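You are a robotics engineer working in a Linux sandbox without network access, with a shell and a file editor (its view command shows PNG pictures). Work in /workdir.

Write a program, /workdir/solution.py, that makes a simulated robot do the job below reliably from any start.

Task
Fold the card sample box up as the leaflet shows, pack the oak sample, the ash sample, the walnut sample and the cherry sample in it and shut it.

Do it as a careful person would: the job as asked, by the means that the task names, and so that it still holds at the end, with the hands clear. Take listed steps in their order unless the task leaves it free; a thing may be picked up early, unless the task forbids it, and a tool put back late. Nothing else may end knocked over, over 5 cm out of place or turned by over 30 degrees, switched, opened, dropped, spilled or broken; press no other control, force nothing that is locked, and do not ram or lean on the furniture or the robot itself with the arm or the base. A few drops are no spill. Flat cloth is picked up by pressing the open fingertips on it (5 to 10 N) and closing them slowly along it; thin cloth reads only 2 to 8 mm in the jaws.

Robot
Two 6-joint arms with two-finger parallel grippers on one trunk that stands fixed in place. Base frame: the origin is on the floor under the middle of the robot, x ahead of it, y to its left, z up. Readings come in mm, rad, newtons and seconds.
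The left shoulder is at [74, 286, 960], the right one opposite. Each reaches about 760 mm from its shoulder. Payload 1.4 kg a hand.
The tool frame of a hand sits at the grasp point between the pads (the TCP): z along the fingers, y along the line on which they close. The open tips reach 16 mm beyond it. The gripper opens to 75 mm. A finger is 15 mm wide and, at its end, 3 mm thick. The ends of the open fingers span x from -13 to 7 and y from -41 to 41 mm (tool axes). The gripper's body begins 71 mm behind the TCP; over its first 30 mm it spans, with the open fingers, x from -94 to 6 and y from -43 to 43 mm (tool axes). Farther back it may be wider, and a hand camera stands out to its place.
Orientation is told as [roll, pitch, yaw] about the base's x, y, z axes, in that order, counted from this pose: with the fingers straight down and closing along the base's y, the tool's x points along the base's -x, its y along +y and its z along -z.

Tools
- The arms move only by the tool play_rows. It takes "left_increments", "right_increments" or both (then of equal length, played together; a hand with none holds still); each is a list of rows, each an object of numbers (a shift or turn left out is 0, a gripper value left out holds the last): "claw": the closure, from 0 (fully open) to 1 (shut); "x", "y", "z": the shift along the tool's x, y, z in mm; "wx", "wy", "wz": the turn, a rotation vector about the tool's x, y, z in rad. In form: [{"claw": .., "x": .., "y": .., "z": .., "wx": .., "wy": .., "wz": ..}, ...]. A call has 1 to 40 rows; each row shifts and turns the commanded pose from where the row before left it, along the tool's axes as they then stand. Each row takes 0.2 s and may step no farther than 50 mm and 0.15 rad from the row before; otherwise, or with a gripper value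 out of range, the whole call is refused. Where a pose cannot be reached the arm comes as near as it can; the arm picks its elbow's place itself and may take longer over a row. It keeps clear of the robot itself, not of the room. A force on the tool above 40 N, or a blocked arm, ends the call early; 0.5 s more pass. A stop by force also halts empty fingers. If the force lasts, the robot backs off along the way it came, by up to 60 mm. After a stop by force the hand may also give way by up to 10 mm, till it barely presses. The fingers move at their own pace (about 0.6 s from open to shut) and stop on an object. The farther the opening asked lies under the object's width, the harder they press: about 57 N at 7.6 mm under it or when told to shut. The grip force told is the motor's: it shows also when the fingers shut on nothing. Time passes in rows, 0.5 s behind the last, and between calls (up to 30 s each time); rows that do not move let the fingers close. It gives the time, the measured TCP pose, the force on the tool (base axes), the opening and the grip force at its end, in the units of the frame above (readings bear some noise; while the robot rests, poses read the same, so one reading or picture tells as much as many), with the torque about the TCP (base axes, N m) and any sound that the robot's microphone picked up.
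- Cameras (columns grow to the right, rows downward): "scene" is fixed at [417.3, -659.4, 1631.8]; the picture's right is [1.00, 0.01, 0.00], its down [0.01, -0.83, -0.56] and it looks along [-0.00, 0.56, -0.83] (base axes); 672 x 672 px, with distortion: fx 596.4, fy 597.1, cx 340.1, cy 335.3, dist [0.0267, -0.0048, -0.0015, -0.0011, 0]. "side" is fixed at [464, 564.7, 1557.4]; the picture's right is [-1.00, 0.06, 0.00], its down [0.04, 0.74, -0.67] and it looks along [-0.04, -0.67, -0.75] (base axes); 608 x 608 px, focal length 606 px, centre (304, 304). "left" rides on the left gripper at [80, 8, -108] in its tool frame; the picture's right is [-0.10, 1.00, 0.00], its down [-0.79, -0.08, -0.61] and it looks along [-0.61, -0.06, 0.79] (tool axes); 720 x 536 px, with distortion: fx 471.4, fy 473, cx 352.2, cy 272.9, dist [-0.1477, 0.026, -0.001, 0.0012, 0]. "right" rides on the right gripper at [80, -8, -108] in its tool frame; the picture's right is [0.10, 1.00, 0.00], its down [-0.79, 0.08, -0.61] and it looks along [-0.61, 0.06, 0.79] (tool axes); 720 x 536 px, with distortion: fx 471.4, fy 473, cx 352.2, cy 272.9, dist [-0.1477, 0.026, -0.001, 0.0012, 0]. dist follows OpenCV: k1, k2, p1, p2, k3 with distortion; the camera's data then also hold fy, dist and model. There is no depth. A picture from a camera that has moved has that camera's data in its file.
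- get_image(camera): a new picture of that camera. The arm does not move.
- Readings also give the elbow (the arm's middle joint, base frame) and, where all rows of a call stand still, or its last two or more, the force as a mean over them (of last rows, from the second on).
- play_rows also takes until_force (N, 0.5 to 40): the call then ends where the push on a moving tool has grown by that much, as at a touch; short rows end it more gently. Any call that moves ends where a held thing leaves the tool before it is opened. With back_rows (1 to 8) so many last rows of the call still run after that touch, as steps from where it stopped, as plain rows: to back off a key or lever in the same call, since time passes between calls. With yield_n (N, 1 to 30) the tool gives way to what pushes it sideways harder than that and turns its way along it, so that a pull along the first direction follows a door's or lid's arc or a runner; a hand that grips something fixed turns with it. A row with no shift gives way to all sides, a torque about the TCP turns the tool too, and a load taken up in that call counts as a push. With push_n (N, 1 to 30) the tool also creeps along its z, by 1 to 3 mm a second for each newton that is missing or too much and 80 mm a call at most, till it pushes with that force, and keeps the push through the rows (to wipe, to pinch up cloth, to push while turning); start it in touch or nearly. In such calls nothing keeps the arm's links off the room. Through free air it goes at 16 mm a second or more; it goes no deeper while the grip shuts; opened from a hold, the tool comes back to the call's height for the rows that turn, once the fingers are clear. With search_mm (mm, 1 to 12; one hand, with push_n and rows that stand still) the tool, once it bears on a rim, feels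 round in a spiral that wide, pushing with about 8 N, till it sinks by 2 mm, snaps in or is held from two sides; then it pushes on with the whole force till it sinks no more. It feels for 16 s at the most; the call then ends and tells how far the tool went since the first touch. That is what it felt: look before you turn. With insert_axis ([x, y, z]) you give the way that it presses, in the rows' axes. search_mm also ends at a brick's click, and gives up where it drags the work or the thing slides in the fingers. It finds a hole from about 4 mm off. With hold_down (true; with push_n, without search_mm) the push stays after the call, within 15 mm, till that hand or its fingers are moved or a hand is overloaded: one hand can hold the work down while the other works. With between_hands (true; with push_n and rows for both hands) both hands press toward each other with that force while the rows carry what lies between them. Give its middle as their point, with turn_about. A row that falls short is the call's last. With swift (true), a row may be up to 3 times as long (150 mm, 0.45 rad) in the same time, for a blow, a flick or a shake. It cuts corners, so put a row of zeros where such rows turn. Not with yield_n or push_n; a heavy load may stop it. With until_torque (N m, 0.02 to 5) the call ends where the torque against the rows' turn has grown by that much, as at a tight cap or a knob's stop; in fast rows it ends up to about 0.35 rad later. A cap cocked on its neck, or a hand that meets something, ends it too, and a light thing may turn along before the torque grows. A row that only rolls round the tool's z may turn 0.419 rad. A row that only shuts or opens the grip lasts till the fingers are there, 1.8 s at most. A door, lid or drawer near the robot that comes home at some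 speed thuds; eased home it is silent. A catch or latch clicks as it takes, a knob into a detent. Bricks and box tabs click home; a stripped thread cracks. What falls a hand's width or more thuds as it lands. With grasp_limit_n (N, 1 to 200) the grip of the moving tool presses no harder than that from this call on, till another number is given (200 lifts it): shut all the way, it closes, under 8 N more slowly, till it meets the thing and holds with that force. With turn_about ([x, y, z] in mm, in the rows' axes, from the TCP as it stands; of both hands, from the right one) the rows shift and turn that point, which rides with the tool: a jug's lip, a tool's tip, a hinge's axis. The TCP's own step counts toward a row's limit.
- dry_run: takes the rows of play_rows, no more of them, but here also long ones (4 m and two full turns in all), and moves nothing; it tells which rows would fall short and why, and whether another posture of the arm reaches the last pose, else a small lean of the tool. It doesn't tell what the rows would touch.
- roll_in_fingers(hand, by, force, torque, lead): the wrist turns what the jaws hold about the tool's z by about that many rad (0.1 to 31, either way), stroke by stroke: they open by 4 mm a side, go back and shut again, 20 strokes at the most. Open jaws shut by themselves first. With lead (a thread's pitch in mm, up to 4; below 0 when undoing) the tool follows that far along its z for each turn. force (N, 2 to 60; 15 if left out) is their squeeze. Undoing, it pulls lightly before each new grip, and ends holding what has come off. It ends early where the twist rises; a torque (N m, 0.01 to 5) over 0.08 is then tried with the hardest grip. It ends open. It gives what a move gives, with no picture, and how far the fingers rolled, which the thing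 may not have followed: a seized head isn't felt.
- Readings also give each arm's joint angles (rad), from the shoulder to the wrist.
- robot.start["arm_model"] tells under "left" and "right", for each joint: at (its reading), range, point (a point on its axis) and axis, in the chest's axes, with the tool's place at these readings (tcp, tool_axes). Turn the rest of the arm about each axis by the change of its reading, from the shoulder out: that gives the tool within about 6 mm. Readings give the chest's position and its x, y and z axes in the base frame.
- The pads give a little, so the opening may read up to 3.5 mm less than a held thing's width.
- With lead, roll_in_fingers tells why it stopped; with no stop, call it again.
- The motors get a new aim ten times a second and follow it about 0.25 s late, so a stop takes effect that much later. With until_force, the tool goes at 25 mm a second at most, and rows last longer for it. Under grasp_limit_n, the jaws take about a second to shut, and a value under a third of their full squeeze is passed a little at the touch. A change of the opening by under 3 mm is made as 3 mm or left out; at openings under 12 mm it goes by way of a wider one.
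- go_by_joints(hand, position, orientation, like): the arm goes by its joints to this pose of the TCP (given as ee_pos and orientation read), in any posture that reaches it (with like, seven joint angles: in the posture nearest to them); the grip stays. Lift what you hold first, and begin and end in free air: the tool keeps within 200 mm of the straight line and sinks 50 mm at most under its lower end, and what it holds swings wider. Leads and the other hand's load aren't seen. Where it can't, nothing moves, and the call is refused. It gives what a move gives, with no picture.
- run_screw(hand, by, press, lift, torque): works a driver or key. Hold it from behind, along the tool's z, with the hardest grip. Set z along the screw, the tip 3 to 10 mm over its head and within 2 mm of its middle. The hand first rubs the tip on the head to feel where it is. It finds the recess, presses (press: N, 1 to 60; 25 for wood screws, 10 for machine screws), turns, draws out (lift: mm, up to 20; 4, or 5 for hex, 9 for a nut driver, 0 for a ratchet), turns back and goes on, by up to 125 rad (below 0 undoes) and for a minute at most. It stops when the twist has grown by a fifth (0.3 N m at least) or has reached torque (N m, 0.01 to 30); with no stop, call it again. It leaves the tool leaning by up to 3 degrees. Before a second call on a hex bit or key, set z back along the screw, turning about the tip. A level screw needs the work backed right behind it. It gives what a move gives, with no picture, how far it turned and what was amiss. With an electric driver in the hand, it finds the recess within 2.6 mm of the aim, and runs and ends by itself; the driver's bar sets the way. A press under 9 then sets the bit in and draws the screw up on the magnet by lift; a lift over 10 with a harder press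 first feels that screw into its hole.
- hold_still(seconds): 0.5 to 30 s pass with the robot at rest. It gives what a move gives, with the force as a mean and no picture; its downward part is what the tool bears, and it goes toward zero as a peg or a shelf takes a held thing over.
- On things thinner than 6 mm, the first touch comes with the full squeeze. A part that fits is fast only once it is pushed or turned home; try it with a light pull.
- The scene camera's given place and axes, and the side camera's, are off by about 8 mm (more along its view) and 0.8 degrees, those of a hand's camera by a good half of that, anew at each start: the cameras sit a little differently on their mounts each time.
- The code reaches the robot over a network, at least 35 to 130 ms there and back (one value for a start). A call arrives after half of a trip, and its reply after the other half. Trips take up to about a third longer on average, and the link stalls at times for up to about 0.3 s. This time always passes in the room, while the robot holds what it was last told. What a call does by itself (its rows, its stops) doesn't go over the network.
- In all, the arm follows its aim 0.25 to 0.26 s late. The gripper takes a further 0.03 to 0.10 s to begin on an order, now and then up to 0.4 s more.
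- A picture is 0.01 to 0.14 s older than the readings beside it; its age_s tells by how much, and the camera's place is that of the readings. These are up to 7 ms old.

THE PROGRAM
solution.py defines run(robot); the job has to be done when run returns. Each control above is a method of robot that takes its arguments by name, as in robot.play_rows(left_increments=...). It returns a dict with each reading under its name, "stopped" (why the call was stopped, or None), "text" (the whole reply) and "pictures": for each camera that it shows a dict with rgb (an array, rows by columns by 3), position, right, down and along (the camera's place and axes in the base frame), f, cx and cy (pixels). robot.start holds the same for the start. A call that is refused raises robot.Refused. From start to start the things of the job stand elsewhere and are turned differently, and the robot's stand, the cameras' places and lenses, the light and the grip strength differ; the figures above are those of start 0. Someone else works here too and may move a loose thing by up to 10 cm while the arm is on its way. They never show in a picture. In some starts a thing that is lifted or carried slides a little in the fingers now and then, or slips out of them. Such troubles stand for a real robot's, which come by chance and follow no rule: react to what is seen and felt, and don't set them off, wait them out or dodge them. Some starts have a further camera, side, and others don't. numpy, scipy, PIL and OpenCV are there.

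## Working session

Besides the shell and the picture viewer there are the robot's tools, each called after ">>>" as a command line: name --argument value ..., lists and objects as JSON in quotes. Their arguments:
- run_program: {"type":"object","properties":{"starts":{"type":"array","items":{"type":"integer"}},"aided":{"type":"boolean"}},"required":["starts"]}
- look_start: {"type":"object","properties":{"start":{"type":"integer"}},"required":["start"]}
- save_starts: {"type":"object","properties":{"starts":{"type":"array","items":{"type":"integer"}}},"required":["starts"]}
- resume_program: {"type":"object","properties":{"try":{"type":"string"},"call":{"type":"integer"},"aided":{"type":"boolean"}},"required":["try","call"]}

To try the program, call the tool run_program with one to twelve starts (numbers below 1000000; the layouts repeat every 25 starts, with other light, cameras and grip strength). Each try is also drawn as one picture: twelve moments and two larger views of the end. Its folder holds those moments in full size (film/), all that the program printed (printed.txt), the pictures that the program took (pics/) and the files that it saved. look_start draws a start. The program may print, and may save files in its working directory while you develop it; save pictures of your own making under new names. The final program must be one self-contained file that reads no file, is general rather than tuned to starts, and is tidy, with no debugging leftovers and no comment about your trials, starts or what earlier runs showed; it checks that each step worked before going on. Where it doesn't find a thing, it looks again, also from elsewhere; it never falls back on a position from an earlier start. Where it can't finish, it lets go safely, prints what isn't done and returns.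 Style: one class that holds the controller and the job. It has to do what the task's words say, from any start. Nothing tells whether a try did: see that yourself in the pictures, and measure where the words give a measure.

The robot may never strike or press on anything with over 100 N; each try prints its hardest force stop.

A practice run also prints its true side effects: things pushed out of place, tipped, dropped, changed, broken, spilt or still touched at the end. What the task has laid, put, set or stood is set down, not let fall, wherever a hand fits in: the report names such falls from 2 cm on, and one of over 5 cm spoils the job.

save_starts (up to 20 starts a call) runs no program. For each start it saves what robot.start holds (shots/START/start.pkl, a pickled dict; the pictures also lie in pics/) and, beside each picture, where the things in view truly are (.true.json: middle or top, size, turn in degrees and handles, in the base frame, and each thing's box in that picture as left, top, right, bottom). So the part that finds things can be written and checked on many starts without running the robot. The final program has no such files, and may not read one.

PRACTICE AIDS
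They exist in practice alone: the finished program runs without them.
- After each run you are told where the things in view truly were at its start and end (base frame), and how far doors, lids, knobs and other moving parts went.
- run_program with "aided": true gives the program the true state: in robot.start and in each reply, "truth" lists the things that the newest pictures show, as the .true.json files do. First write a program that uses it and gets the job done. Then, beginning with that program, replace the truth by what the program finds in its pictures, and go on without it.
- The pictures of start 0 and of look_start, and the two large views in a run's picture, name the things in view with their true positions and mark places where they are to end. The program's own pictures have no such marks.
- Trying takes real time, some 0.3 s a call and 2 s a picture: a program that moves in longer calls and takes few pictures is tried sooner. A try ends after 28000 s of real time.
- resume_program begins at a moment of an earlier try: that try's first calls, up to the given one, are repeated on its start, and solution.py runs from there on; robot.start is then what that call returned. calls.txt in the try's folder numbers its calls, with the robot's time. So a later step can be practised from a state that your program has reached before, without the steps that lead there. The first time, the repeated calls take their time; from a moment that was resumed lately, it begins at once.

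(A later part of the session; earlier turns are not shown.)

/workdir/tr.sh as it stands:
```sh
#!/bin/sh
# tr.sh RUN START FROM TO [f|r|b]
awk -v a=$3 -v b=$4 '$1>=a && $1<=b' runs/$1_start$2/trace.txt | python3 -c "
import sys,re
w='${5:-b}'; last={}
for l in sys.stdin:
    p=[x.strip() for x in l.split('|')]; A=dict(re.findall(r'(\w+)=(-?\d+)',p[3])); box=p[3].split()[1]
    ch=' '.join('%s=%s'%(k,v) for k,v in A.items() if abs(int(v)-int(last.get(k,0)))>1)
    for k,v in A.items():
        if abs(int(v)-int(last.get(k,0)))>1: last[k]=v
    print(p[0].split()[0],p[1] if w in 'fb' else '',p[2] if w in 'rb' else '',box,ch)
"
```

```bash
cd /workdir; ./tr.sh 061 3 835 847 b | cut -c1-150; echo; ./tr.sh 061 1 618 645 f | cut -c1-120; echo; ./tr.sh 061 19 884 905 r | cut -c1-120
```

```text
835 p[0,-40,3] e[-11,-3,1] F[1,0,-6] w[0,0,-4] g0/40 p[0,285,3] e[-3,6,1] F[0,0,-5] w[0,0,-4] g0/0 [0,0,0] fw=89 wt=90 iw=89 fs=89 ffe=90 Fw=96 ns=89 
836 p[0,-40,3] e[-11,-3,1] F[0,0,-12] w[0,0,-10] g0/39 p[0,285,3] e[-3,6,1] F[0,0,-11] w[0,0,-10] g0/0 [0,0,0] 
837 p[0,-40,3] e[-13,-3,1] F[-3,0,-11] w[-3,0,-10] g0/40 p[0,285,3] e[-5,5,2] F[-5,-1,-11] w[-4,0,-10] g0/0 [0,0,0] 
838 p[-4,-40,3] e[-8,-3,1] F[-2,1,-10] w[-2,0,-10] g0/40 p[0,285,3] e[-4,5,2] F[-4,-2,-11] w[-4,-1,-10] g0/0 [0,0,0] 
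839 p[-8,-40,3] e[-3,-3,0] F[-2,1,-11] w[-2,1,-10] g0/39 p[-1,285,3] e[-4,5,2] F[-4,-2,-10] w[-3,-1,-10] g0/0 [0,0,0] 
840 p[-12,-40,3] e[1,-3,1] F[-2,2,-10] w[-2,1,-10] g0/39 p[-1,285,3] e[-3,5,1] F[-4,-3,-9] w[-3,-2,-10] g0/0 [0,0,0] 
841 p[-12,-40,3] e[0,-3,1] F[-2,2,-10] w[-2,1,-10] g0/39 p[-1,285,3] e[-3,4,1] F[-3,-3,-8] w[-3,-2,-10] g0/0 [0,0,0] 
842 p[-12,-40,3] e[1,-3,1] F[-2,3,-10] w[-2,1,-10] g0/39 p[-1,285,3] e[-3,5,1] F[-3,-4,-7] w[-3,-3,-10] g0/0 [0,0,0] 
843 p[-12,-40,3] e[0,-3,1] F[-2,3,-10] w[-2,2,-10] g0/40 p[-1,285,3] e[-3,5,1] F[-3,-4,-7] w[-3,-3,-10] g0/0 [0,0,0] 
844 p[-12,-40,73] e[-8,-5,-3] F[1,1,3] w[0,0,0] g0/40 p[-1,285,73] e[-2,5,0] F[1,-1,6] w[0,0,0] g0/0 [0,0,0] nbe=86
845 p[0,-40,73] e[-7,-5,-3] F[1,1,3] w[0,0,0] g0/39 p[-45,295,180] e[0,2,2] F[-1,-1,0] w[0,0,0] g0/0 [11,1,2] fbe=87
846 p[0,-40,73] e[-7,-5,-3] F[1,1,3] w[0,0,0] g0/39 p[-45,295,180] e[0,2,2] F[-1,-1,0] w[0,0,0] g0/0 [11,1,2] 
847 p[-45,-175,180] e[-2,0,4] F[0,0,-8] w[0,0,0] g0/39 p[-45,295,180] e[-1,2,2] F[-1,-1,0] w[0,0,0] g0/0 [11,0,2] 

618 p[0,-160,34] e[2,-2,2] F[-1,4,0] w[-1,2,0] g0/0  [0,0,0] fw=9 wt=7 iw=28 fs=82 ffe=83 fbe=80 ns=83 nfe=83 nbe=91
619 p[0,-154,42] e[2,-2,0] F[-1,4,-1] w[-1,3,-1] g0/0  [0,0,0] fw=11 wt=9 iw=32
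620 p[0,-149,49] e[0,1,0] F[-1,4,0] w[-1,3,-1] g0/0  [-1,0,0] fw=16 wt=11 iw=35
621 p[0,-143,56] e[-1,-2,-3] F[-1,4,-1] w[-1,3,-1] g0/0  [-1,0,0] fw=19
622 p[0,-136,63] e[-1,0,-1] F[-1,4,-2] w[-1,4,-1] g0/0  [-1,0,0] fw=27
623 p[0,-128,69] e[-1,2,0] F[-1,4,-2] w[-1,4,-1] g0/0  [-1,0,0] fw=36
624 p[0,-120,75] e[-1,3,1] F[-1,4,-2] w[-1,3,-1] g0/0  [-1,0,0] fw=45
625 p[0,-113,78] e[-1,2,1] F[-1,3,-3] w[-1,3,-1] g0/0  [-1,0,0] fw=50 iw=33
626 p[0,-107,80] e[-1,1,0] F[-1,3,-3] w[-1,2,-1] g0/0  [-1,0,0] fw=55 iw=31
627 p[0,-95,78] e[-2,4,2] F[-1,4,-5] w[-1,3,-2] g33/0  [-1,0,0] fw=68 wt=8 iw=28 ffe=85 nfe=85
628 p[0,-84,79] e[-2,0,-4] F[0,3,-4] w[0,2,-2] g46/0  [-1,0,0] fw=76 iw=26 fs=80 nfe=87
629 p[0,-74,78] e[-2,-2,-3] F[0,3,-3] w[0,1,-1] g46/0  [-1,0,0] fw=83 wt=6 iw=24 ffe=88 ns=81
630 p[0,-65,76] e[-2,-3,-2] F[0,3,-3] w[0,1,-1] g46/0  [-1,0,0] fw=90 ffe=91 nfe=90
631 p[0,-56,73] e[-2,-6,-1] F[0,5,-5] w[0,1,-1] g46/0  [-1,0,0] fw=92 wt=10 iw=30 ffe=104 nfe=106
632 p[0,-49,68] e[-2,-6,1] F[0,6,-7] w[0,2,-2] g46/0  [-1,0,0] fw=94 wt=14 iw=35 ffe=116 nfe=120
633 p[0,-46,63] e[-3,-4,3] F[1,7,-8] w[1,3,-3] g46/0  [-1,0,0] fw=97 wt=18 iw=37 ffe=142 ns=75 nfe=127
634 p[0,-44,58] e[-3,-1,3] F[1,6,-9] w[1,4,-4] g46/0  [-1,0,0] fw=102 wt=24 fs=73 ffe=148 ns=71 nfe=139
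635 p[0,-44,55] e[-3,3,4] F[1,5,-9] w[1,4,-5] g42/0  [-1,0,0] fw=104 wt=28 fs=71 ns=69 nfe=143
636 p[0,-44,52] e[-3,4,4] F[1,5,-9] w[1,4,-6] g42/0  [-1,0,0] wt=33 fs=69 nfe=145
637 p[0,-44,50] e[-3,5,6] F[2,4,-11] w[2,3,-6] g42/0  [-1,0,0] nfe=148
638 p[0,-45,47] e[-3,5,8] F[2,4,-13] w[2,3,-7] g42/1  [-1,0,0] fw=106 ns=67
639 p[0,-46,44] e[-3,8,12] F[1,3,-15] w[1,2,-7] g39/1  [-1,0,0] 
640 p[0,-46,42] e[-3,9,11] F[1,1,-14] w[1,1,-7] g39/2  [-1,0,0] wt=39 ffe=153 nfe=153
641 p[0,-48,40] e[-2,10,12] F[1,-1,-14] w[1,0,-7] g36/2  [-1,0,0] wt=42 fs=67 ffe=156 nfe=156
642 p[0,-49,37] e[-2,11,13] F[0,-2,-15] w[1,-1,-7] g36/2  [-1,0,0] wt=45 iw=35 ffe=160 nfe=160
643 p[0,-49,118] e[2,-2,3] F[0,0,1] w[0,0,0] g44/0  [-1,0,0] fw=61 wt=21 iw=18 fs=65 ffe=90 nfe=91
644 p[-48,-173,180] e[1,-1,3] F[0,-1,-2] w[0,0,0] g44/0  [0,1,0] 
645 p[-48,-173,180] e[1,-1,3] F[0,-1,-2] w[0,0,0] g0/41  [0,1,0] 

884  p[0,273,13] e[-1,0,-1] F[1,-4,-2] w[1,-4,-3] g26/0 [0,0,0] fw=89 wt=86 iw=93 flap=64 fs=89 ns=89 nfe=90 nbe=81
885  p[0,273,13] e[-7,3,1] F[1,-1,-1] w[0,0,0] g2/28 [1,0,0] flap=67
886  p[0,272,24] e[-7,3,4] F[1,0,2] w[0,1,1] g2/28 [1,0,0] bw=3 lid=2 flap=64
887  p[0,271,34] e[-7,3,2] F[2,2,2] w[1,2,0] g2/28 [1,0,0] 
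888  p[0,269,46] e[-6,3,-1] F[2,2,3] w[1,2,-1] g2/28 [1,1,0] bw=6 lid=4 flap=62
889  p[0,266,59] e[-5,3,-1] F[3,2,3] w[1,2,0] g2/28 [1,1,0] bw=9 lid=6 flap=60
890  p[0,262,72] e[-4,3,0] F[3,1,2] w[2,1,0] g2/27 [1,1,-1] bw=12 lid=8 flap=58
891  p[0,257,84] e[-4,3,-1] F[3,1,3] w[2,1,1] g2/28 [1,1,-1] bw=14 flap=55
892  p[0,251,96] e[-2,3,-2] F[3,0,3] w[2,1,1] g2/28 [2,1,-1] lid=12 flap=53
893  p[0,246,107] e[-2,1,0] F[3,0,2] w[3,1,2] g2/28 [2,1,-1] bw=16 lid=17 flap=49
894  p[0,238,118] e[-1,1,0] F[3,0,2] w[3,1,2] g2/28 [2,1,-1] lid=21 flap=45
895  p[0,231,129] e[-1,0,-1] F[3,0,2] w[3,0,2] g2/27 [2,1,-1] bw=18 lid=25 flap=42
896  p[0,222,139] e[0,0,-2] F[3,0,2] w[3,0,2] g2/28 [2,1,-1] lid=28 flap=40
897  p[0,213,149] e[1,-2,-3] F[3,-1,2] w[3,0,2] g2/28 [3,1,-2] bw=20 lid=33 flap=36
898  p[0,203,157] e[1,-3,-3] F[3,-1,1] w[3,0,3] g2/28 [3,1,-2] bw=22 lid=36 flap=33
899  p[0,193,166] e[2,-3,-5] F[2,-1,2] w[3,-1,2] g2/27 [3,1,-2] lid=38 flap=31
900  p[0,182,173] e[2,-4,-5] F[2,-1,-1] w[3,-1,2] g2/28 [3,1,-2] bw=26 lid=41 flap=28
901  p[0,171,180] e[2,-2,-7] F[2,-1,-2] w[2,-1,2] g2/27 [3,1,-2] wt=84 iw=95 bw=28 flap=26
902  p[0,273,135] e[-2,5,3] F[1,-1,3] w[0,0,0] g30/0 [3,2,-2] bw=8 flap=51 ffe=90
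903  p[-47,277,180] e[-2,1,5] F[1,1,-10] w[0,0,0] g30/0 [3,2,-2] fbe=82
904  p[-47,277,180] e[-4,3,5] F[1,0,-9] w[0,0,0] g0/41 [3,2,-2] 
905  p[-47,277,180] e[-4,3,5] F[1,0,-9] w[0,0,0] g0/41 [3,2,-2] 
```

```bash
cd /workdir; ./tr.sh 061 3 1199 1206 f | cut -c1-90; ./tr.sh 061 3 1243 1249 f | cut -c1-90; ./tr.sh 061 12 1012 1018 f | cut -c1-90; ./tr.sh 060 8 1048 1054 r | cut -c1-90;  ./tr.sh 061 1 82 88 r | cut -c1-90; echo; ./tr.sh 061 8 674 718 f | sed 's/ w\[[-0-9,]*\]//g' | awk 'NR<16 || NR>31' | cut -c1-100
```

```text
1199 p[49,-370,32] e[0,1,4] F[0,-1,-4] w[0,0,0] g74/0  [0,0,0] fw=89 wt=90 bw=36 flap=54 f
1200 p[49,-370,18] e[0,1,5] F[0,-1,-4] w[0,0,0] g74/0  [0,0,0] 
1201 p[49,-370,4] e[1,0,1] F[0,-1,-4] w[0,0,-1] g74/0  [0,0,0] 
1202 p[49,-370,4] e[0,0,1] F[0,-1,-3] w[0,0,0] g43/53  [0,0,0] 
1203 p[49,-370,39] e[-1,0,1] F[0,0,1] w[0,0,0] g43/52  [0,0,0] 
1204 p[38,-23,35] e[37,-216,32] F[6,27,-34] w[0,0,0] g0/41  [0,0,0] iw=89 fs=89
1205 p[38,-23,35] e[0,0,-2] F[0,0,-3] w[0,0,0] g0/40  [0,0,0] ns=89
1206 p[31,-23,133] e[-4,0,-9] F[0,0,9] w[0,0,0] g0/41  [0,0,0] 
1243 p[10,-280,32] e[-1,-2,0] F[0,-1,-3] w[0,0,0] g75/0  [0,0,0] fw=89 wt=90 iw=89 bw=36 f
1244 p[10,-280,18] e[-1,-2,0] F[0,-1,-2] w[0,0,0] g75/0  [0,0,0] 
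1245 p[10,-280,4] e[-1,0,-1] F[0,0,-4] w[0,0,0] g75/0  [0,0,0] 
1246 p[10,-280,4] e[-1,0,-2] F[0,0,-2] w[0,0,0] g75/0  [0,0,0] 
1247 p[10,-280,4] e[0,0,-1] F[0,0,0] w[0,0,1] g75/0  [0,0,0] 
1248 p[10,-280,4] e[-2,0,-2] F[0,0,1] w[0,0,0] g0/39  [0,0,0] 
1249 p[6,-287,102] e[-1,0,2] F[0,0,3] w[0,0,0] g0/38  [0,0,0] 
1012 p[-22,-289,18] e[-5,-7,2] F[0,1,0] w[0,0,0] g75/0  [0,0,0] fw=89 wt=90 iw=90 bw=36 fl
1013 p[-22,-289,4] e[-5,-6,15] F[2,1,-9] w[1,1,-1] g75/0  [0,0,0] 
1014 p[-22,-289,4] e[-5,-5,15] F[3,2,-15] w[2,1,-7] g75/0  [0,0,0] 
1015 p[-22,-289,4] e[-5,-5,15] F[3,2,-18] w[2,1,-10] g75/0  [0,0,0] 
1016 p[-22,-289,4] e[-5,-5,15] F[3,1,-17] w[2,0,-10] g75/0  [0,0,0] 
1017 p[-22,-289,4] e[-3,-3,9] F[0,0,-3] w[0,0,0] g0/39  [0,0,0] 
1018 p[-31,-296,113] e[-3,0,-10] F[0,1,10] w[0,0,0] g0/39  [0,0,0] 
1048  p[66,433,34] e[6,2,-1] F[2,0,-9] w[0,0,0] g74/0 [0,0,0] fw=89 wt=90 iw=90 flap=48 fs
1049  p[66,433,20] e[5,2,-1] F[2,0,-9] w[0,0,0] g74/0 [0,0,0] 
1050  p[66,433,6] e[0,3,-1] F[2,0,-9] w[-1,0,1] g74/0 [0,0,0] 
1051  p[66,433,6] e[1,1,-1] F[2,-1,-8] w[-1,-1,2] g74/0 [0,0,0] 
1052  p[66,433,6] e[1,0,-1] F[2,-1,-8] w[-1,-1,2] g74/0 [0,0,0] 
1053  p[66,433,6] e[4,4,-1] F[2,0,-8] w[0,0,0] g0/44 [0,0,0] 
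1054  p[52,439,101] e[-3,0,-8] F[-2,0,10] w[0,0,0] g0/44 [0,0,0] 
82  p[-158,156,4] e[-2,1,0] F[1,0,-3] w[0,0,0] g75/0 [0,0,0] 
83  p[-158,156,4] e[-2,1,0] F[1,0,-2] w[0,0,0] g75/0 [0,0,0] 
84  p[-158,156,4] e[0,1,0] F[0,0,-2] w[0,0,0] g57/55 [-1,0,0] 
85  p[-158,156,39] e[-1,1,-1] F[-1,0,6] w[0,0,0] g57/55 [-1,0,0] 
86  p[-65,388,32] e[-35,-147,21] F[5,18,9] w[0,0,0] g0/37 [-1,0,0] 
87  p[-65,388,32] e[0,1,0] F[0,1,-5] w[0,0,0] g0/38 [-1,0,0] 
88  p[-69,387,132] e[-4,0,-9] F[0,0,7] w[0,0,0] g0/37 [-1,0,0] 

674 p[-68,-47,43] e[0,0,1] F[0,1,-6] g36/1  [0,0,0] fw=87 wt=47 iw=74 fs=84 ffe=89 fbe=82 ns=84 nfe=
675 p[-68,-48,40] e[0,2,2] F[0,0,-5] g32/1  [0,1,0] iw=77
676 p[-68,-50,38] e[0,1,2] F[-1,0,-7] g32/2  [0,1,0] iw=81
677 p[-68,-52,35] e[0,1,3] F[-1,0,-10] g27/3  [0,1,0] iw=88
678 p[-68,-54,33] e[0,6,5] F[0,-1,-10] g27/3  [0,3,0] iw=90
679 p[-68,-54,33] e[-1,7,5] F[0,-2,-8] g27/3  [0,4,0] wt=45
680 p[-68,-54,33] e[-1,9,5] F[0,-2,-8] g27/3  [-1,6,0] 
681 p[-68,-54,33] e[-1,12,5] F[0,-3,-7] g27/3  [-1,9,0] 
682 p[-68,-54,33] e[-2,14,6] F[0,-3,-7] g27/3  [-2,11,0] 
683 p[-68,-54,33] e[-2,16,5] F[0,-4,-7] g27/3  [-2,13,0] wt=43 iw=93
684 p[-68,-54,33] e[-3,18,5] F[0,-5,-6] g27/3  [-2,15,0] 
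685 p[-68,-54,33] e[-3,21,6] F[1,-5,-6] g27/4  [-3,18,0] 
686 p[-68,-54,33] e[-2,15,1] F[0,-5,-4] g27/4  [-3,17,0] iw=102 ns=86
687 p[-68,-56,32] e[-4,13,1] F[1,-7,-1] g27/4  [-3,17,0] fw=89 iw=105 fs=86
688 p[-68,-59,31] e[-2,9,2] F[1,-7,0] g27/4  [-3,16,-1] iw=107
705 p[56,-71,55] e[0,5,3] F[1,0,-28] g16/1  [-1,12,-2] 
706 p[-68,-74,30] e[0,9,0] F[1,-2,1] g9/36  [-1,12,-2] iw=111
707 p[56,-72,55] e[0,6,3] F[1,0,-28] g13/2  [-1,12,-2] iw=106
708 p[56,-74,55] e[-1,9,3] F[2,-2,-28] g9/36  [-1,12,-2] iw=109
709 p[56,-71,55] e[0,5,3] F[1,0,-28] g16/1  [-1,12,-2] 
710 p[-68,-74,30] e[0,9,0] F[1,-2,1] g9/35  [-2,12,-2] 
711 p[56,-72,55] e[-2,6,3] F[1,0,-27] g13/1  [-2,12,-2] iw=107
712 p[56,-74,55] e[-1,9,3] F[2,-2,-28] g9/34  [-2,12,-2] iw=110
713 p[56,-71,55] e[0,5,2] F[1,0,-27] g15/1  [-2,12,-2] wt=82 iw=97
714 p[56,-74,55] e[-1,9,1] F[2,-2,-28] g9/39  [-2,12,-2] 
715 p[56,-75,55] e[-1,10,1] F[2,-2,-28] g9/52  [-2,12,-2] 
716 p[-68,-73,80] e[1,-5,-3] F[0,1,-1] g40/0  [-2,12,-2] wt=86 iw=93
717 p[-53,-173,180] e[1,-1,2] F[0,1,-1] g40/0  [-2,12,-2] 
718 p[-53,-173,180] e[1,-1,2] F[0,1,-1] g0/44  [-2,12,-2] 
```

```bash
cd /workdir; wc -l src/*.py; cat src/1_head.py src/2_arm.py
```

```text
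  279 src/1_head.py
  232 src/2_arm.py
  198 src/3_sight.py
   41 src/4_calib.py
   36 src/5_spot.py
  123 src/6_survey.py
  125 src/7_samples.py
  372 src/8_fold.py
   93 src/9_job.py
 1499 total
"""Fold the card sample box, pack the four wood samples in it and shut it.

The flat blank is the yardstick: both arms and all cameras are calibrated against its outline.
It is then slid to a place that both hands reach, and a hinged model of it is fitted to new
pictures after every fold.  Folds are planned in the box frame: origin under the middle of the
base, u across and away from the robot, v toward the lid, z up.  Lengths are mm, forces N, and
fold and lean angles degrees.
"""
import re
from collections import namedtuple
from types import SimpleNamespace

import cv2
import numpy as np
from scipy.ndimage import gaussian_filter1d, map_coordinates, uniform_filter1d
from scipy.optimize import least_squares, lsq_linear
from scipy.spatial import ConvexHull
from scipy.spatial.transform import Rotation

U, V, UP = np.eye(3)
ZERO = np.zeros(3)
HANDS = ('left', 'right')
TABLE = 740.0
GENTLY = 3.5

# The arms: moving joints, their stiffness (N m/rad) and friction (rad), and points of the hand.
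JOINTS = [0, 1, 3, 4, 5, 6]
STIFFNESS = np.array([80, 80, 80, 10, 10, 10.0])
FRICTION = np.array([5, 15, 8, 11, 11, 10]) * 1e-3
NEUTRAL = np.array([0, 0.7, 1.5, 0.8, 1.57, 0])
FINGERS_DOWN = np.diag([-1.0, 1, -1])
TIP = np.array([0, 0, 16.0])
PALM = np.array([-94, 0, -71.0])
CAMERA = np.array([89, 0, -120.0])
WRIST = np.array([-44, 0, -167.0])
CHEST = np.array([0, 0, 960.0])
TRUNK_PLATE = (140, 830)

# An arm's errors: joint offsets, sag per N m, shift and turn of its camera and of its base.
ERROR_MEAN = np.r_[np.zeros(6), 0, 0.001, 0.001, 0.012, 0.0155, 0.0015, np.zeros(10), -0.014, 0]
ERROR_SPREAD = np.r_[[0.04] * 6, [0.001] * 3, [0.003] * 3, [4] * 3, [0.01] * 3, [15] * 3, [0.007] * 3]

CARD = 3.0
SAMPLE = np.array([58.0, 44.0, 17.0])
# The samples' label (middle, length, width), and log colours against the table (yellow, warmth, light).
LABEL = (14, 17, 37)
LABEL_COLOUR = (0.12, -0.27, 0.74)
WOODS = {'oak': (0.2, 0.23, 0.44), 'cherry': (-0.18, 0.48, -0.1),
         'ash': (0.19, -0.09, 0.76), 'walnut': (-0.06, 0.12, -0.29)}
COLOUR_WEIGHTS = np.float32([2, 1.2, 1])
SIDES = {1: 'far', -1: 'near'}

# Where the left hand looks over the table from (x, y, heading of its camera side); the right one mirrors it.
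LOOKOUTS = [(300, 420, 180), (330, 230, 150), (300, 540, 200)]

# Stances in the box frame (u, v, z, lean along u, lean along v, heading of the camera side),
# first for the hand at the front of the box, then for the hand at its lid.
WATCH = [(-45, -175, 180, 0, 0.18, 270), (-45, 295, 180, 0, -0.12, 90)]
SIGHTS = [
    [(60, -130, 50, -0.2, 0.3, 270), (-30, -150, 50, 0.4, -0.3, 210), (-50, -20, 70, -0.4, 0.5, 180),
     (10, 30, 100, 0.4, -0.3, 210), (-80, -40, 50, 0.4, 0.3, 90), (-110, -180, 100, 0.4, 0.3, 270),
     (-20, -200, 50, -0.3, 0.5, 210), (-80, 30, 100, -0.3, -0.3, 120), (10, -170, 70, -0.4, 0.4, 270)],
    [(60, 190, 50, -0.1, -0.5, 120), (-30, 280, 50, 0.3, 0.3, 150), (10, 60, 70, -0.3, -0.2, 240),
     (-90, 150, 50, 0.4, -0.5, 210), (-40, 310, 50, -0.4, -0.3, 180), (20, 280, 100, 0.4, -0.5, 90),
     (-70, 60, 100, 0.4, 0.3, 120), (70, 280, 50, -0.4, -0.5, 120), (-60, 310, 70, -0.2, 0.3, 90)]]

# The edges that get folded: a point of the hinge, the way to the edge and its length, the camera side.
Flap = namedtuple('Flap', 'hinge outward length side')
FLAPS = {'far side': Flap((91.6, -20), U, 47.8, V), 'near side': Flap((-91.6, -26), -U, 47.8, -V),
         'far wing': Flap((87, 211), U, 40, V), 'near wing': Flap((-87, 211), -U, 40, V),
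         'inner wall': Flap((0, -131.4), -V, 46, -U), 'flap': Flap((0, 267.6), V, 40.7, -U)}
ROLL = ['front wall', 'wall top', 'inner wall']
EAR_LEANS = {'far back ear': (0.1, -0.13, 213), 'near back ear': (0, -0.27, 207),
             'far front ear': (0.05, 0.05, 150), 'near front ear': (0, 0.05, 125)}

# Points to slide the box by, the best first, again for the front hand and for the other.
PINS = [[('inner wall', u, -152) for u in (0, 60, -60)] + [('base', u, -40) for u in (0, 30, -30)],
        [('flap', u, 285) for u in (0, 55, -55)] + [('lid', u, v) for v in (240, 195, 150) for u in (0, 40, -40)]]

Panel = namedtuple('Panel', 'parent pivot axis outline')
Way = namedtuple('Way', 'pose gap force at free', defaults=(None, ZERO, TIP, ()))
Way.__doc__ = """A true pose of the TCP, the jaw opening, and the force to apply at the tool point `at`.
Along the directions in `free` the force counts and the place does not."""


def blank_panels():
    """The panels of the blank, parents first, each with its hinge and its outline when flat."""
    def across(half):
        return half + [(-u, v) for u, v in reversed(half)]

    panels = {'base': Panel(None, (0, 0), U, across([(91.6, -76.6), (91.6, 76.6)]))}
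    for name, parent, hinge, half in [
            ('front wall', 'base', -76.6, [(91.5, -124.5), (91.5, -76.6)]),
            ('wall top', 'front wall', -124.5, [(88.6, -131.4), (88.6, -124.5)]),
            ('inner wall', 'wall top', -131.4, [(32, -177.4), (34, -180.3), (66, -180.3), (68, -177.4),
                                                (85.7, -177.4), (88.6, -131.4)]),
            ('back wall', 'base', 76.6, [(91.5, 76.6), (91.5, 124.5)]),
            ('lid', 'back wall', 124.5, [(87, 124.5), (87, 267.6)]),
            ('flap', 'lid', 267.6, [(82.5, 267.6), (70.3, 308.3)])]:
        panels[name] = Panel(parent, (0, hinge), np.sign(hinge) * U, across(half))
    for sign, side in SIDES.items():
        for name, parent, pivot, axis, outline in [
                ('side', 'base', (91.6 * sign, 0), -sign * V,
                 [(91.6, -73.2), (139.4, -73.2), (139.4, 73.2), (91.6, 73.2)]),
                ('front ear', side + ' side', (0, -73.2), -U,
                 [(94.8, -73.2), (94.8, -133.1), (128, -133.1), (137.6, -112.5), (137.6, -73.2)]),
                ('back ear', side + ' side', (0, 73.2), U,
                 [(94.8, 73.2), (137.6, 73.2), (137.6, 108.5), (128.3, 129), (94.8, 129)]),
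                ('wing', 'lid', (87 * sign, 0), -sign * V,
                 [(87, 130), (101, 135.6), (112, 148), (120, 161.5), (127, 176), (127, 246), (87, 262)])]:
            panels[f'{side} {name}'] = Panel(parent, pivot, axis, [(sign * u, v) for u, v in outline[::sign]])
    return panels


PANELS = blank_panels()
HINGES = list(PANELS)[1:]


def sin(degrees):
    return np.sin(np.radians(degrees))


def cos(degrees):
    return np.cos(np.radians(degrees))


def size(vector):
    return np.linalg.norm(vector, axis=-1)


def unit(vector):
    return np.asarray(vector) / (size(vector)[..., None] + 1e-12)


def heading(degrees):
    return np.array([cos(degrees), sin(degrees), 0])


def rotation(vector):
    return cv2.Rodrigues(np.asarray(vector, float))[0]


def turn_of(matrix):
    return Rotation.from_matrix(matrix).as_rotvec()


def frame(axes=np.eye(3), origin=ZERO):
    matrix = np.eye(4)
    matrix[:3, :3], matrix[:3, 3] = axes, origin
    return matrix


def frame_of(axes, origin):
    """The nearest rigid frame to three rounded axes."""
    left, _, right = np.linalg.svd(np.array(axes).T)
    return frame(left @ right, origin)


def nudge(six):
    return frame(rotation(six[3:]), six[:3])


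def stand_error(error):
    """The part of an arm's errors that shifts the whole arm and turns it about the chest."""
    return frame(origin=CHEST) @ nudge(error[18:]) @ frame(origin=-CHEST)


def difference(first, second):
    """Shift and turn from one frame to another, in the axes of the first."""
    change = invert(first) @ second
    return np.r_[change[:3, 3], turn_of(change[:3, :3])]


def invert(pose):
    return frame(pose[:3, :3].T, -pose[:3, :3].T @ pose[:3, 3])


def carry(pose, points):
    return np.asarray(points, float) @ pose[:3, :3].T + pose[:3, 3]


def hinge_turn(point, axis, angle):
    turn = rotation(axis * angle)
    return frame(turn, point - turn @ point)


def tool_pose(point, along, camera_side, at=TIP):
    """The pose with the tool point `at` on `point` and the fingers pointing `along`."""
    z = unit(along)
    x = unit(camera_side - z * (z @ camera_side))
    axes = np.c_[x, np.cross(z, x), z]
    return frame(axes, point - axes @ at)


def thickness(depth):
    """How thick a finger is at this distance from its tip."""
    return np.interp(depth, [0, 26, 50, 63], [2.4, 7, 16.5, 22])


FINGER_EDGES = np.array([(x, y * thickness(depth), TIP[2] - depth) for depth in np.arange(0, 51, 2.5)
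                         for x in (6.5, -5 - 0.93 * depth) for y in (1, -1)])


def panel_frames(angles):
    """Where the hinge angles put each panel, in the box frame."""
    frames = {'base': np.eye(4)}
    for name in HINGES:
        parent, pivot, axis, _ = PANELS[name]
        frames[name] = frames[parent] @ hinge_turn(np.r_[pivot, CARD / 2], axis, np.radians(angles.get(name, 0)))
    return frames


def slab(outline):
    """A panel's corners, its bounding planes, and points along its rim with their outward normals."""
    outline = np.array(outline, float)
    corners = np.array([(u, v, z) for u, v in outline for z in (0, CARD)])
    points, normals = [], []
    for start, end in zip(outline, np.roll(outline, -1, 0)):
        length, along = size(end - start), unit(end - start)
        count = int(length / 5) if length > 8 else 0
        points += [np.r_[start + along * length * (i + 0.5) / count, 0] for i in range(count)]
        normals += [(along[1], -along[0], 0)] * count
    planes = np.unique(ConvexHull(corners).equations.round(5), axis=0)
    return SimpleNamespace(corners=corners, planes=planes, points=np.array(points), normals=np.array(normals))


SLABS = {name: slab(panel.outline) for name, panel in PANELS.items()}


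def blend(first, second, part):
    turn = rotation(part * turn_of(first.pose[:3, :3].T @ second.pose[:3, :3]))
    origin, force, at = (a + (b - a) * part for a, b in (
        (first.pose[:3, 3], second.pose[:3, 3]), (first.force, second.force), (first.at, second.at)))
    return Way(frame(first.pose[:3, :3] @ turn, origin), second.gap, force, at, second.free)


def raised(way, height=0):
    """The same way point higher up and without its force."""
    return Way(frame(origin=height * UP) @ way.pose, way.gap, at=way.at)


def tip_of(way):
    return carry(way.pose, TIP)


def at_least(way, level):
    """The same way point with its tip no lower than this level."""
    return raised(way, max(0, level - tip_of(way)[2]))


def wrap(degrees):
    return (degrees + 180) % 360 - 180


class BoxPacker:
    """The controller of both arms, the sight of the cameras, and the job itself."""

    def __init__(self, robot):
        self.robot = robot
        self.troubles = (RuntimeError, robot.Refused)
        self.reading = robot.start
        self.arms = {hand: self.read_arm(hand) for hand in HANDS}
        for hand in HANDS:
            self.resync(hand)
        self.fixed_cameras = {name: np.eye(4) for name in robot.start['pictures'] if name not in HANDS}
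        self.table_colour = {}
        self.sightings = []
        self.mirror = 1
        self.front, self.rear = HANDS
        self.place = self.home = np.zeros(3)
        self.angles = dict.fromkeys(HINGES, 0.0)
        self.locked = set()
        self.table_edge = 0.0
        self.holder = self.held = None
        self.way_back = {}
        self.samples = {}
        self.packed = set()
        self.doing = 'looking for the box'

    # ------------------------------------------------------------------ the arms

    def read_arm(self, hand):
        start = self.robot.start
        model = start['arm_model'][hand]
        chest = frame_of(start['chest axes'], start['chest position'])
        return SimpleNamespace(
            zero=np.array(model['at'])[JOINTS], limits=np.array(model['range'])[JOINTS].T,
            points=carry(chest, model['point'])[JOINTS], axes=unit(model['axis'])[JOINTS] @ chest[:3, :3].T,
            tool=chest @ frame_of(model['tool_axes'], model['tcp']), error=ERROR_MEAN.copy())

    def chain(self, hand, joints):
        """The tool's pose, and a point and the direction of each joint's axis."""
        arm, pose, points, axes = self.arms[hand], np.eye(4), [], []
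        for point, axis, angle in zip(arm.points, arm.axes, joints - arm.zero):
            points.append(carry(pose, point))
            axes.append(pose[:3, :3] @ axis)
            pose = pose @ hinge_turn(point, axis, angle)
        return pose @ arm.tool, np.array(points), np.array(axes)

    def jacobian(self, hand, joints, at=ZERO):
        pose, points, axes = self.chain(hand, joints)
        return pose, np.r_[np.cross(axes, carry(pose, at) - points).T, axes.T]

    def gravity(self, hand, joints):
        """The torque of the arm's own weight about each joint."""
        pose, points, axes = self.chain(hand, joints)
        centres = np.r_[(points[1:4] + points[2:5]) / 2, [points[4], carry(pose, [-40, 0, -100])]]
        weights = -9.81e-3 * np.outer([1.2, 0.9, 0.45, 0.4, 0.7], UP)
        moments = np.cross(centres - points[:, None], weights) @ axes[..., None]
        return np.triu(moments[..., 0], -1).sum(1)

    def read_pose(self, hand):
        turn = Rotation.from_euler('xyz', self.reading[hand + '_orientation']).as_matrix()
        return frame(turn @ FINGERS_DOWN, self.reading[hand + '_ee_pos'])

    def read_joints(self, hand):
        """The joint readings, sharpened by the finer reading of the tool's place."""
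        joints = np.array(self.reading[hand + '_joint angles'])[JOINTS]
        pose, jacobian = self.jacobian(hand, joints)
        shift, miss = jacobian[:3], self.reading[hand + '_ee_pos'] - pose[:3, 3]
        return joints + shift.T @ np.linalg.solve(shift @ shift.T + 1e4 * np.eye(3), miss)

    def read_gap(self, hand):
        return self.reading[hand + '_finger_gap']

    def corrected(self, hand, joints, torque, error):
        """Where the tool truly is at these joint readings, under these torques."""
        return stand_error(error) @ self.chain(hand, joints + error[:6] + error[6:12] * torque)[0]

    def true_pose(self, hand):
        arm, joints = self.arms[hand], self.read_joints(hand)
        lag = arm.sent_joints - joints
        load = STIFFNESS * (lag - np.clip(lag, -FRICTION, FRICTION))
        return self.corrected(hand, joints, self.gravity(hand, joints) - 0.7 * load, arm.error)

    def solve(self, hand, way, seed=NEUTRAL, slack=35):
        """Joint readings and torques for a way point.  At a joint's limit the tool leans instead."""
        arm = self.arms[hand]
        goal = invert(stand_error(arm.error)) @ way.pose
        low = arm.limits[0] + [0.1, 0.1, 0.45, 0.1, 0.15, 0.1] + arm.error[:6]
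        high = arm.limits[1] - [0.1, 0.1, 0.1, 0.08, 0.15, 0.1] + arm.error[:6]
        joints, weights = np.clip(seed + arm.error[:6], low, high), np.array([1, 1, 1, 25, 25, 25])
        for stride in 0.25 * 0.94 ** np.arange(100):
            pose, jacobian = self.jacobian(hand, joints, way.at)
            miss = np.r_[carry(goal, way.at) - carry(pose, way.at), turn_of(goal[:3, :3] @ pose[:3, :3].T)]
            step = lsq_linear(np.r_[jacobian * weights[:, None], 2 * np.eye(6)], np.r_[miss * weights, np.zeros(6)],
                              (low - joints, high - joints), method='bvls').x
            joints = joints + step / max(1, abs(step).max() / stride)
            if abs(step).max() < 1e-4:
                break
        if size(miss[:3]) > 2 or np.degrees(size(miss[3:])) > slack:
            raise RuntimeError(f'a pose is out of reach of the {hand} hand')
        torque = jacobian[:3].T @ way.force / 1000
        return joints - arm.error[:6] - arm.error[6:12] * (self.gravity(hand, joints) - 0.7 * torque), torque

    def reaches(self, hand, way, slack=3):
        """Whether the hand can take this pose, with its camera and wrist clear of trunk and table."""
        for point, radius in ((CAMERA, 20), (WRIST, 62)):
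            x, _, z = carry(way.pose, point)
            if size(np.maximum(np.subtract((x, z), TRUNK_PLATE), 0)) < radius + 42 or z < TABLE + radius + 4:
                return False
        try:
            self.solve(hand, way, slack=slack)
        except RuntimeError:
            return False
        return True

    def resync(self, hand):
        """Plan on from where the hand is; after a stop the robot does the same."""
        arm = self.arms[hand]
        arm.sent_pose = self.read_pose(hand)
        arm.sent_joints = arm.wanted = self.read_joints(hand)
        arm.way, arm.extra, arm.rubbing = Way(self.true_pose(hand)), np.zeros(3), np.zeros(6)

    def anchor(self, hand):
        """In free air, give the hand an absolute command for the relative rows to start from."""
        pose, joints = self.read_pose(hand), self.read_joints(hand)
        self.reading = self.robot.go_by_joints(
            hand=hand, position=list(pose[:3, 3]), orientation=list(self.reading[hand + '_orientation']),
            like=list(self.reading[hand + '_joint angles']))
        self.resync(hand)
        self.arms[hand].sent_pose, self.arms[hand].sent_joints = pose, joints

    def aim(self, ways):
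        """Joint commands that lead the soft joints by their friction and by the wanted force."""
        aims = {}
        for hand, way in ways.items():
            arm = self.arms[hand]
            joints, torque = self.solve(hand, way._replace(force=way.force + arm.extra), arm.wanted)
            arm.rubbing = np.clip(arm.rubbing + (joints - arm.wanted) / 0.003, -1, 1)
            arm.wanted, arm.way = joints, way
            lead = torque / STIFFNESS
            lead /= max(1, abs(lead).max() / 0.29)
            command = joints + lead + FRICTION * arm.rubbing
            aims[hand] = np.clip(command, arm.limits[0] + 0.01, arm.limits[1] - 0.01), way.gap
        return aims

    def rows_to(self, aims, pace):
        """The rows that take each hand's command to its aim, by no more than `pace` each."""
        steps = [difference(self.arms[hand].sent_pose, self.chain(hand, joints)[0])
                 for hand, (joints, _) in aims.items()]
        count = max(int(max(size(step[:3]) / pace, size(step[3:]) / 0.135)) + 1 for step in steps)
        rows = {hand: [] for hand in aims}
        for hand, (goal, gap) in aims.items():
            arm = self.arms[hand]
            for joints in np.linspace(arm.sent_joints, goal, count + 1)[1:]:
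                pose = self.chain(hand, joints)[0]
                row = dict(zip(('x', 'y', 'z', 'wx', 'wy', 'wz'), difference(arm.sent_pose, pose).round(6).tolist()))
                if gap is not None:
                    row['claw'] = float(np.clip(1 - gap / 75, 0, 1))
                rows[hand].append(row)
                arm.sent_pose, arm.sent_joints = pose, joints
        return rows

    def send(self, plan, pace=45, **options):
        """Play a list of aims.  Card that slides out of the jaws is no reason to stop; all else is."""
        parts = [self.rows_to(aims, pace) for aims in plan]
        origins = [index for index, part in enumerate(parts) for _ in next(iter(part.values()))]
        for first in range(0, len(origins), 40):
            rows = {hand + '_increments': [row for part in parts for row in part[hand]][first:first + 40] for hand in plan[0]}
            self.reading = self.robot.play_rows(**rows, **options)
            stopped = self.reading['stopped'] or next((key for key in self.reading if 'out of reach' in key), '')
            if 'left the tool' in stopped:
                for hand in plan[0]:
                    arm = self.arms[hand]
                    arm.sent_pose, arm.sent_joints = self.read_pose(hand), self.read_joints(hand)
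                row = int(re.search(r'row (\d+)', stopped).group(1))
                self.send(plan[origins[first + row - 1]:], pace, **options)
                return
            if stopped:
                raise RuntimeError(stopped)

    def path(self, ways, step, turn, force_step):
        """Straight, even steps of all the hands through their lists of way points."""
        ways = {hand: way if isinstance(way, list) else [way] for hand, way in ways.items()}
        starts = {hand: self.arms[hand].way for hand in ways}
        for index in range(max(map(len, ways.values()))):
            goals = {hand: way[min(index, len(way) - 1)] for hand, way in ways.items()}
            count = 1
            for hand, goal in goals.items():
                change = difference(starts[hand].pose, goal.pose)
                count = max(count, size(change[:3]) / step, size(change[3:]) / turn,
                            size(goal.force - starts[hand].force) / force_step)
            for part in np.linspace(0, 1, int(np.ceil(count - 1e-6)) + 1)[1:]:
                yield {hand: blend(starts[hand], goal, part) for hand, goal in goals.items()}
            starts = goals

    def move(self, ways, step=25, turn=0.1, **options):
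        """Go through the way points without looking at the readings on the way."""
        for hand in ways:
            arm = self.arms[hand]
            arm.way, arm.extra = arm.way._replace(force=arm.way.force + arm.extra), np.zeros(3)
        self.send([self.aim(ways) for ways in self.path(ways, step, turn, 4)], **options)

    def travel(self, hand, way):
        """Go to a hover pose by the joints, so that the wrist takes the short way, and over the box, not through it."""
        arm, corners = self.arms[hand], self.corners()

        def lifted(way, level=TABLE):
            below = corners[size(corners[:, :2] - tip_of(way)[:2]) < 120, 2].max(initial=TABLE + SAMPLE[2])
            return at_least(way, max(level, below + 35))

        first, last = lifted(arm.way), lifted(way)
        start, goal = self.solve(hand, first, arm.wanted)[0], self.solve(hand, last)[0]
        count = int((abs(goal - start) / [1, 1, 1, 2, 2, 2]).max() / 0.06) + 2
        levels = np.linspace(tip_of(first)[2], tip_of(last)[2], count)
        route = [lifted(Way(self.corrected(hand, joints, self.gravity(hand, joints), arm.error), way.gap), level)
                 for joints, level in zip(np.linspace(start, goal, count), levels)]
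        self.move({hand: [first] + route[1:-1] + [last, way]}, step=45, turn=0.2)

    def correct(self, hand, limit):
        """Add to the hand's force what it takes to bring its working point home; tell the miss."""
        arm = self.arms[hand]
        miss = carry(arm.way.pose, arm.way.at) - carry(self.true_pose(hand), arm.way.at)
        lever = self.jacobian(hand, self.read_joints(hand), arm.way.at)[1][:3] / 1000
        held = np.eye(3) - sum(np.outer(direction, direction) for direction in arm.way.free)
        lacking = np.linalg.solve(lever / STIFFNESS @ lever.T, held @ miss / 1000)
        arm.rubbing = np.clip(arm.rubbing + lever.T @ lacking / STIFFNESS / 0.007, -1, 1)
        force = held @ (arm.extra + 0.6 * lacking)
        arm.extra = force / max(1, size(force) / limit)
        return size(held @ miss)

    def servo(self, ways, step=6, settle=3, limit=10, blind=None):
        """Go through the way points in short calls, correcting all hands but `blind` after each."""
        def advance(goals):
            self.send([self.aim(goals)], 10)
            return max(self.correct(hand, limit) for hand in goals if hand != blind)

        for goals in self.path(ways, step, 0.06, 6):
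            miss = advance(goals)
        for _ in range(settle):
            if miss > 1.5:
                miss = advance(goals)

    def back_off(self):
        """After a stop: put a carried sample back, ease the jaws, draw the fingers out and lift both hands."""
        for hand in HANDS:
            self.resync(hand)
        for hand in sorted(HANDS, key=lambda hand: hand == self.holder):
            way_back = self.way_back.pop(hand, None)
            if way_back and self.read_gap(hand) > 30:
                self.travel(hand, raised(way_back, 30))
                self.servo({hand: way_back})
            way, gap = self.arms[hand].way, self.read_gap(hand)
            if tip_of(way)[2] < TABLE + 170:
                eased = way._replace(gap=min(75, gap + 14) if gap > 2 else 0)
                drawn = eased._replace(pose=way.pose @ frame(origin=-50 * UP))
                self.move({hand: [eased] * 3 + [drawn, raised(drawn, 50)]}, grasp_limit_n=200)
        self.holder = None
        for hand in HANDS:
            self.anchor(hand)
```

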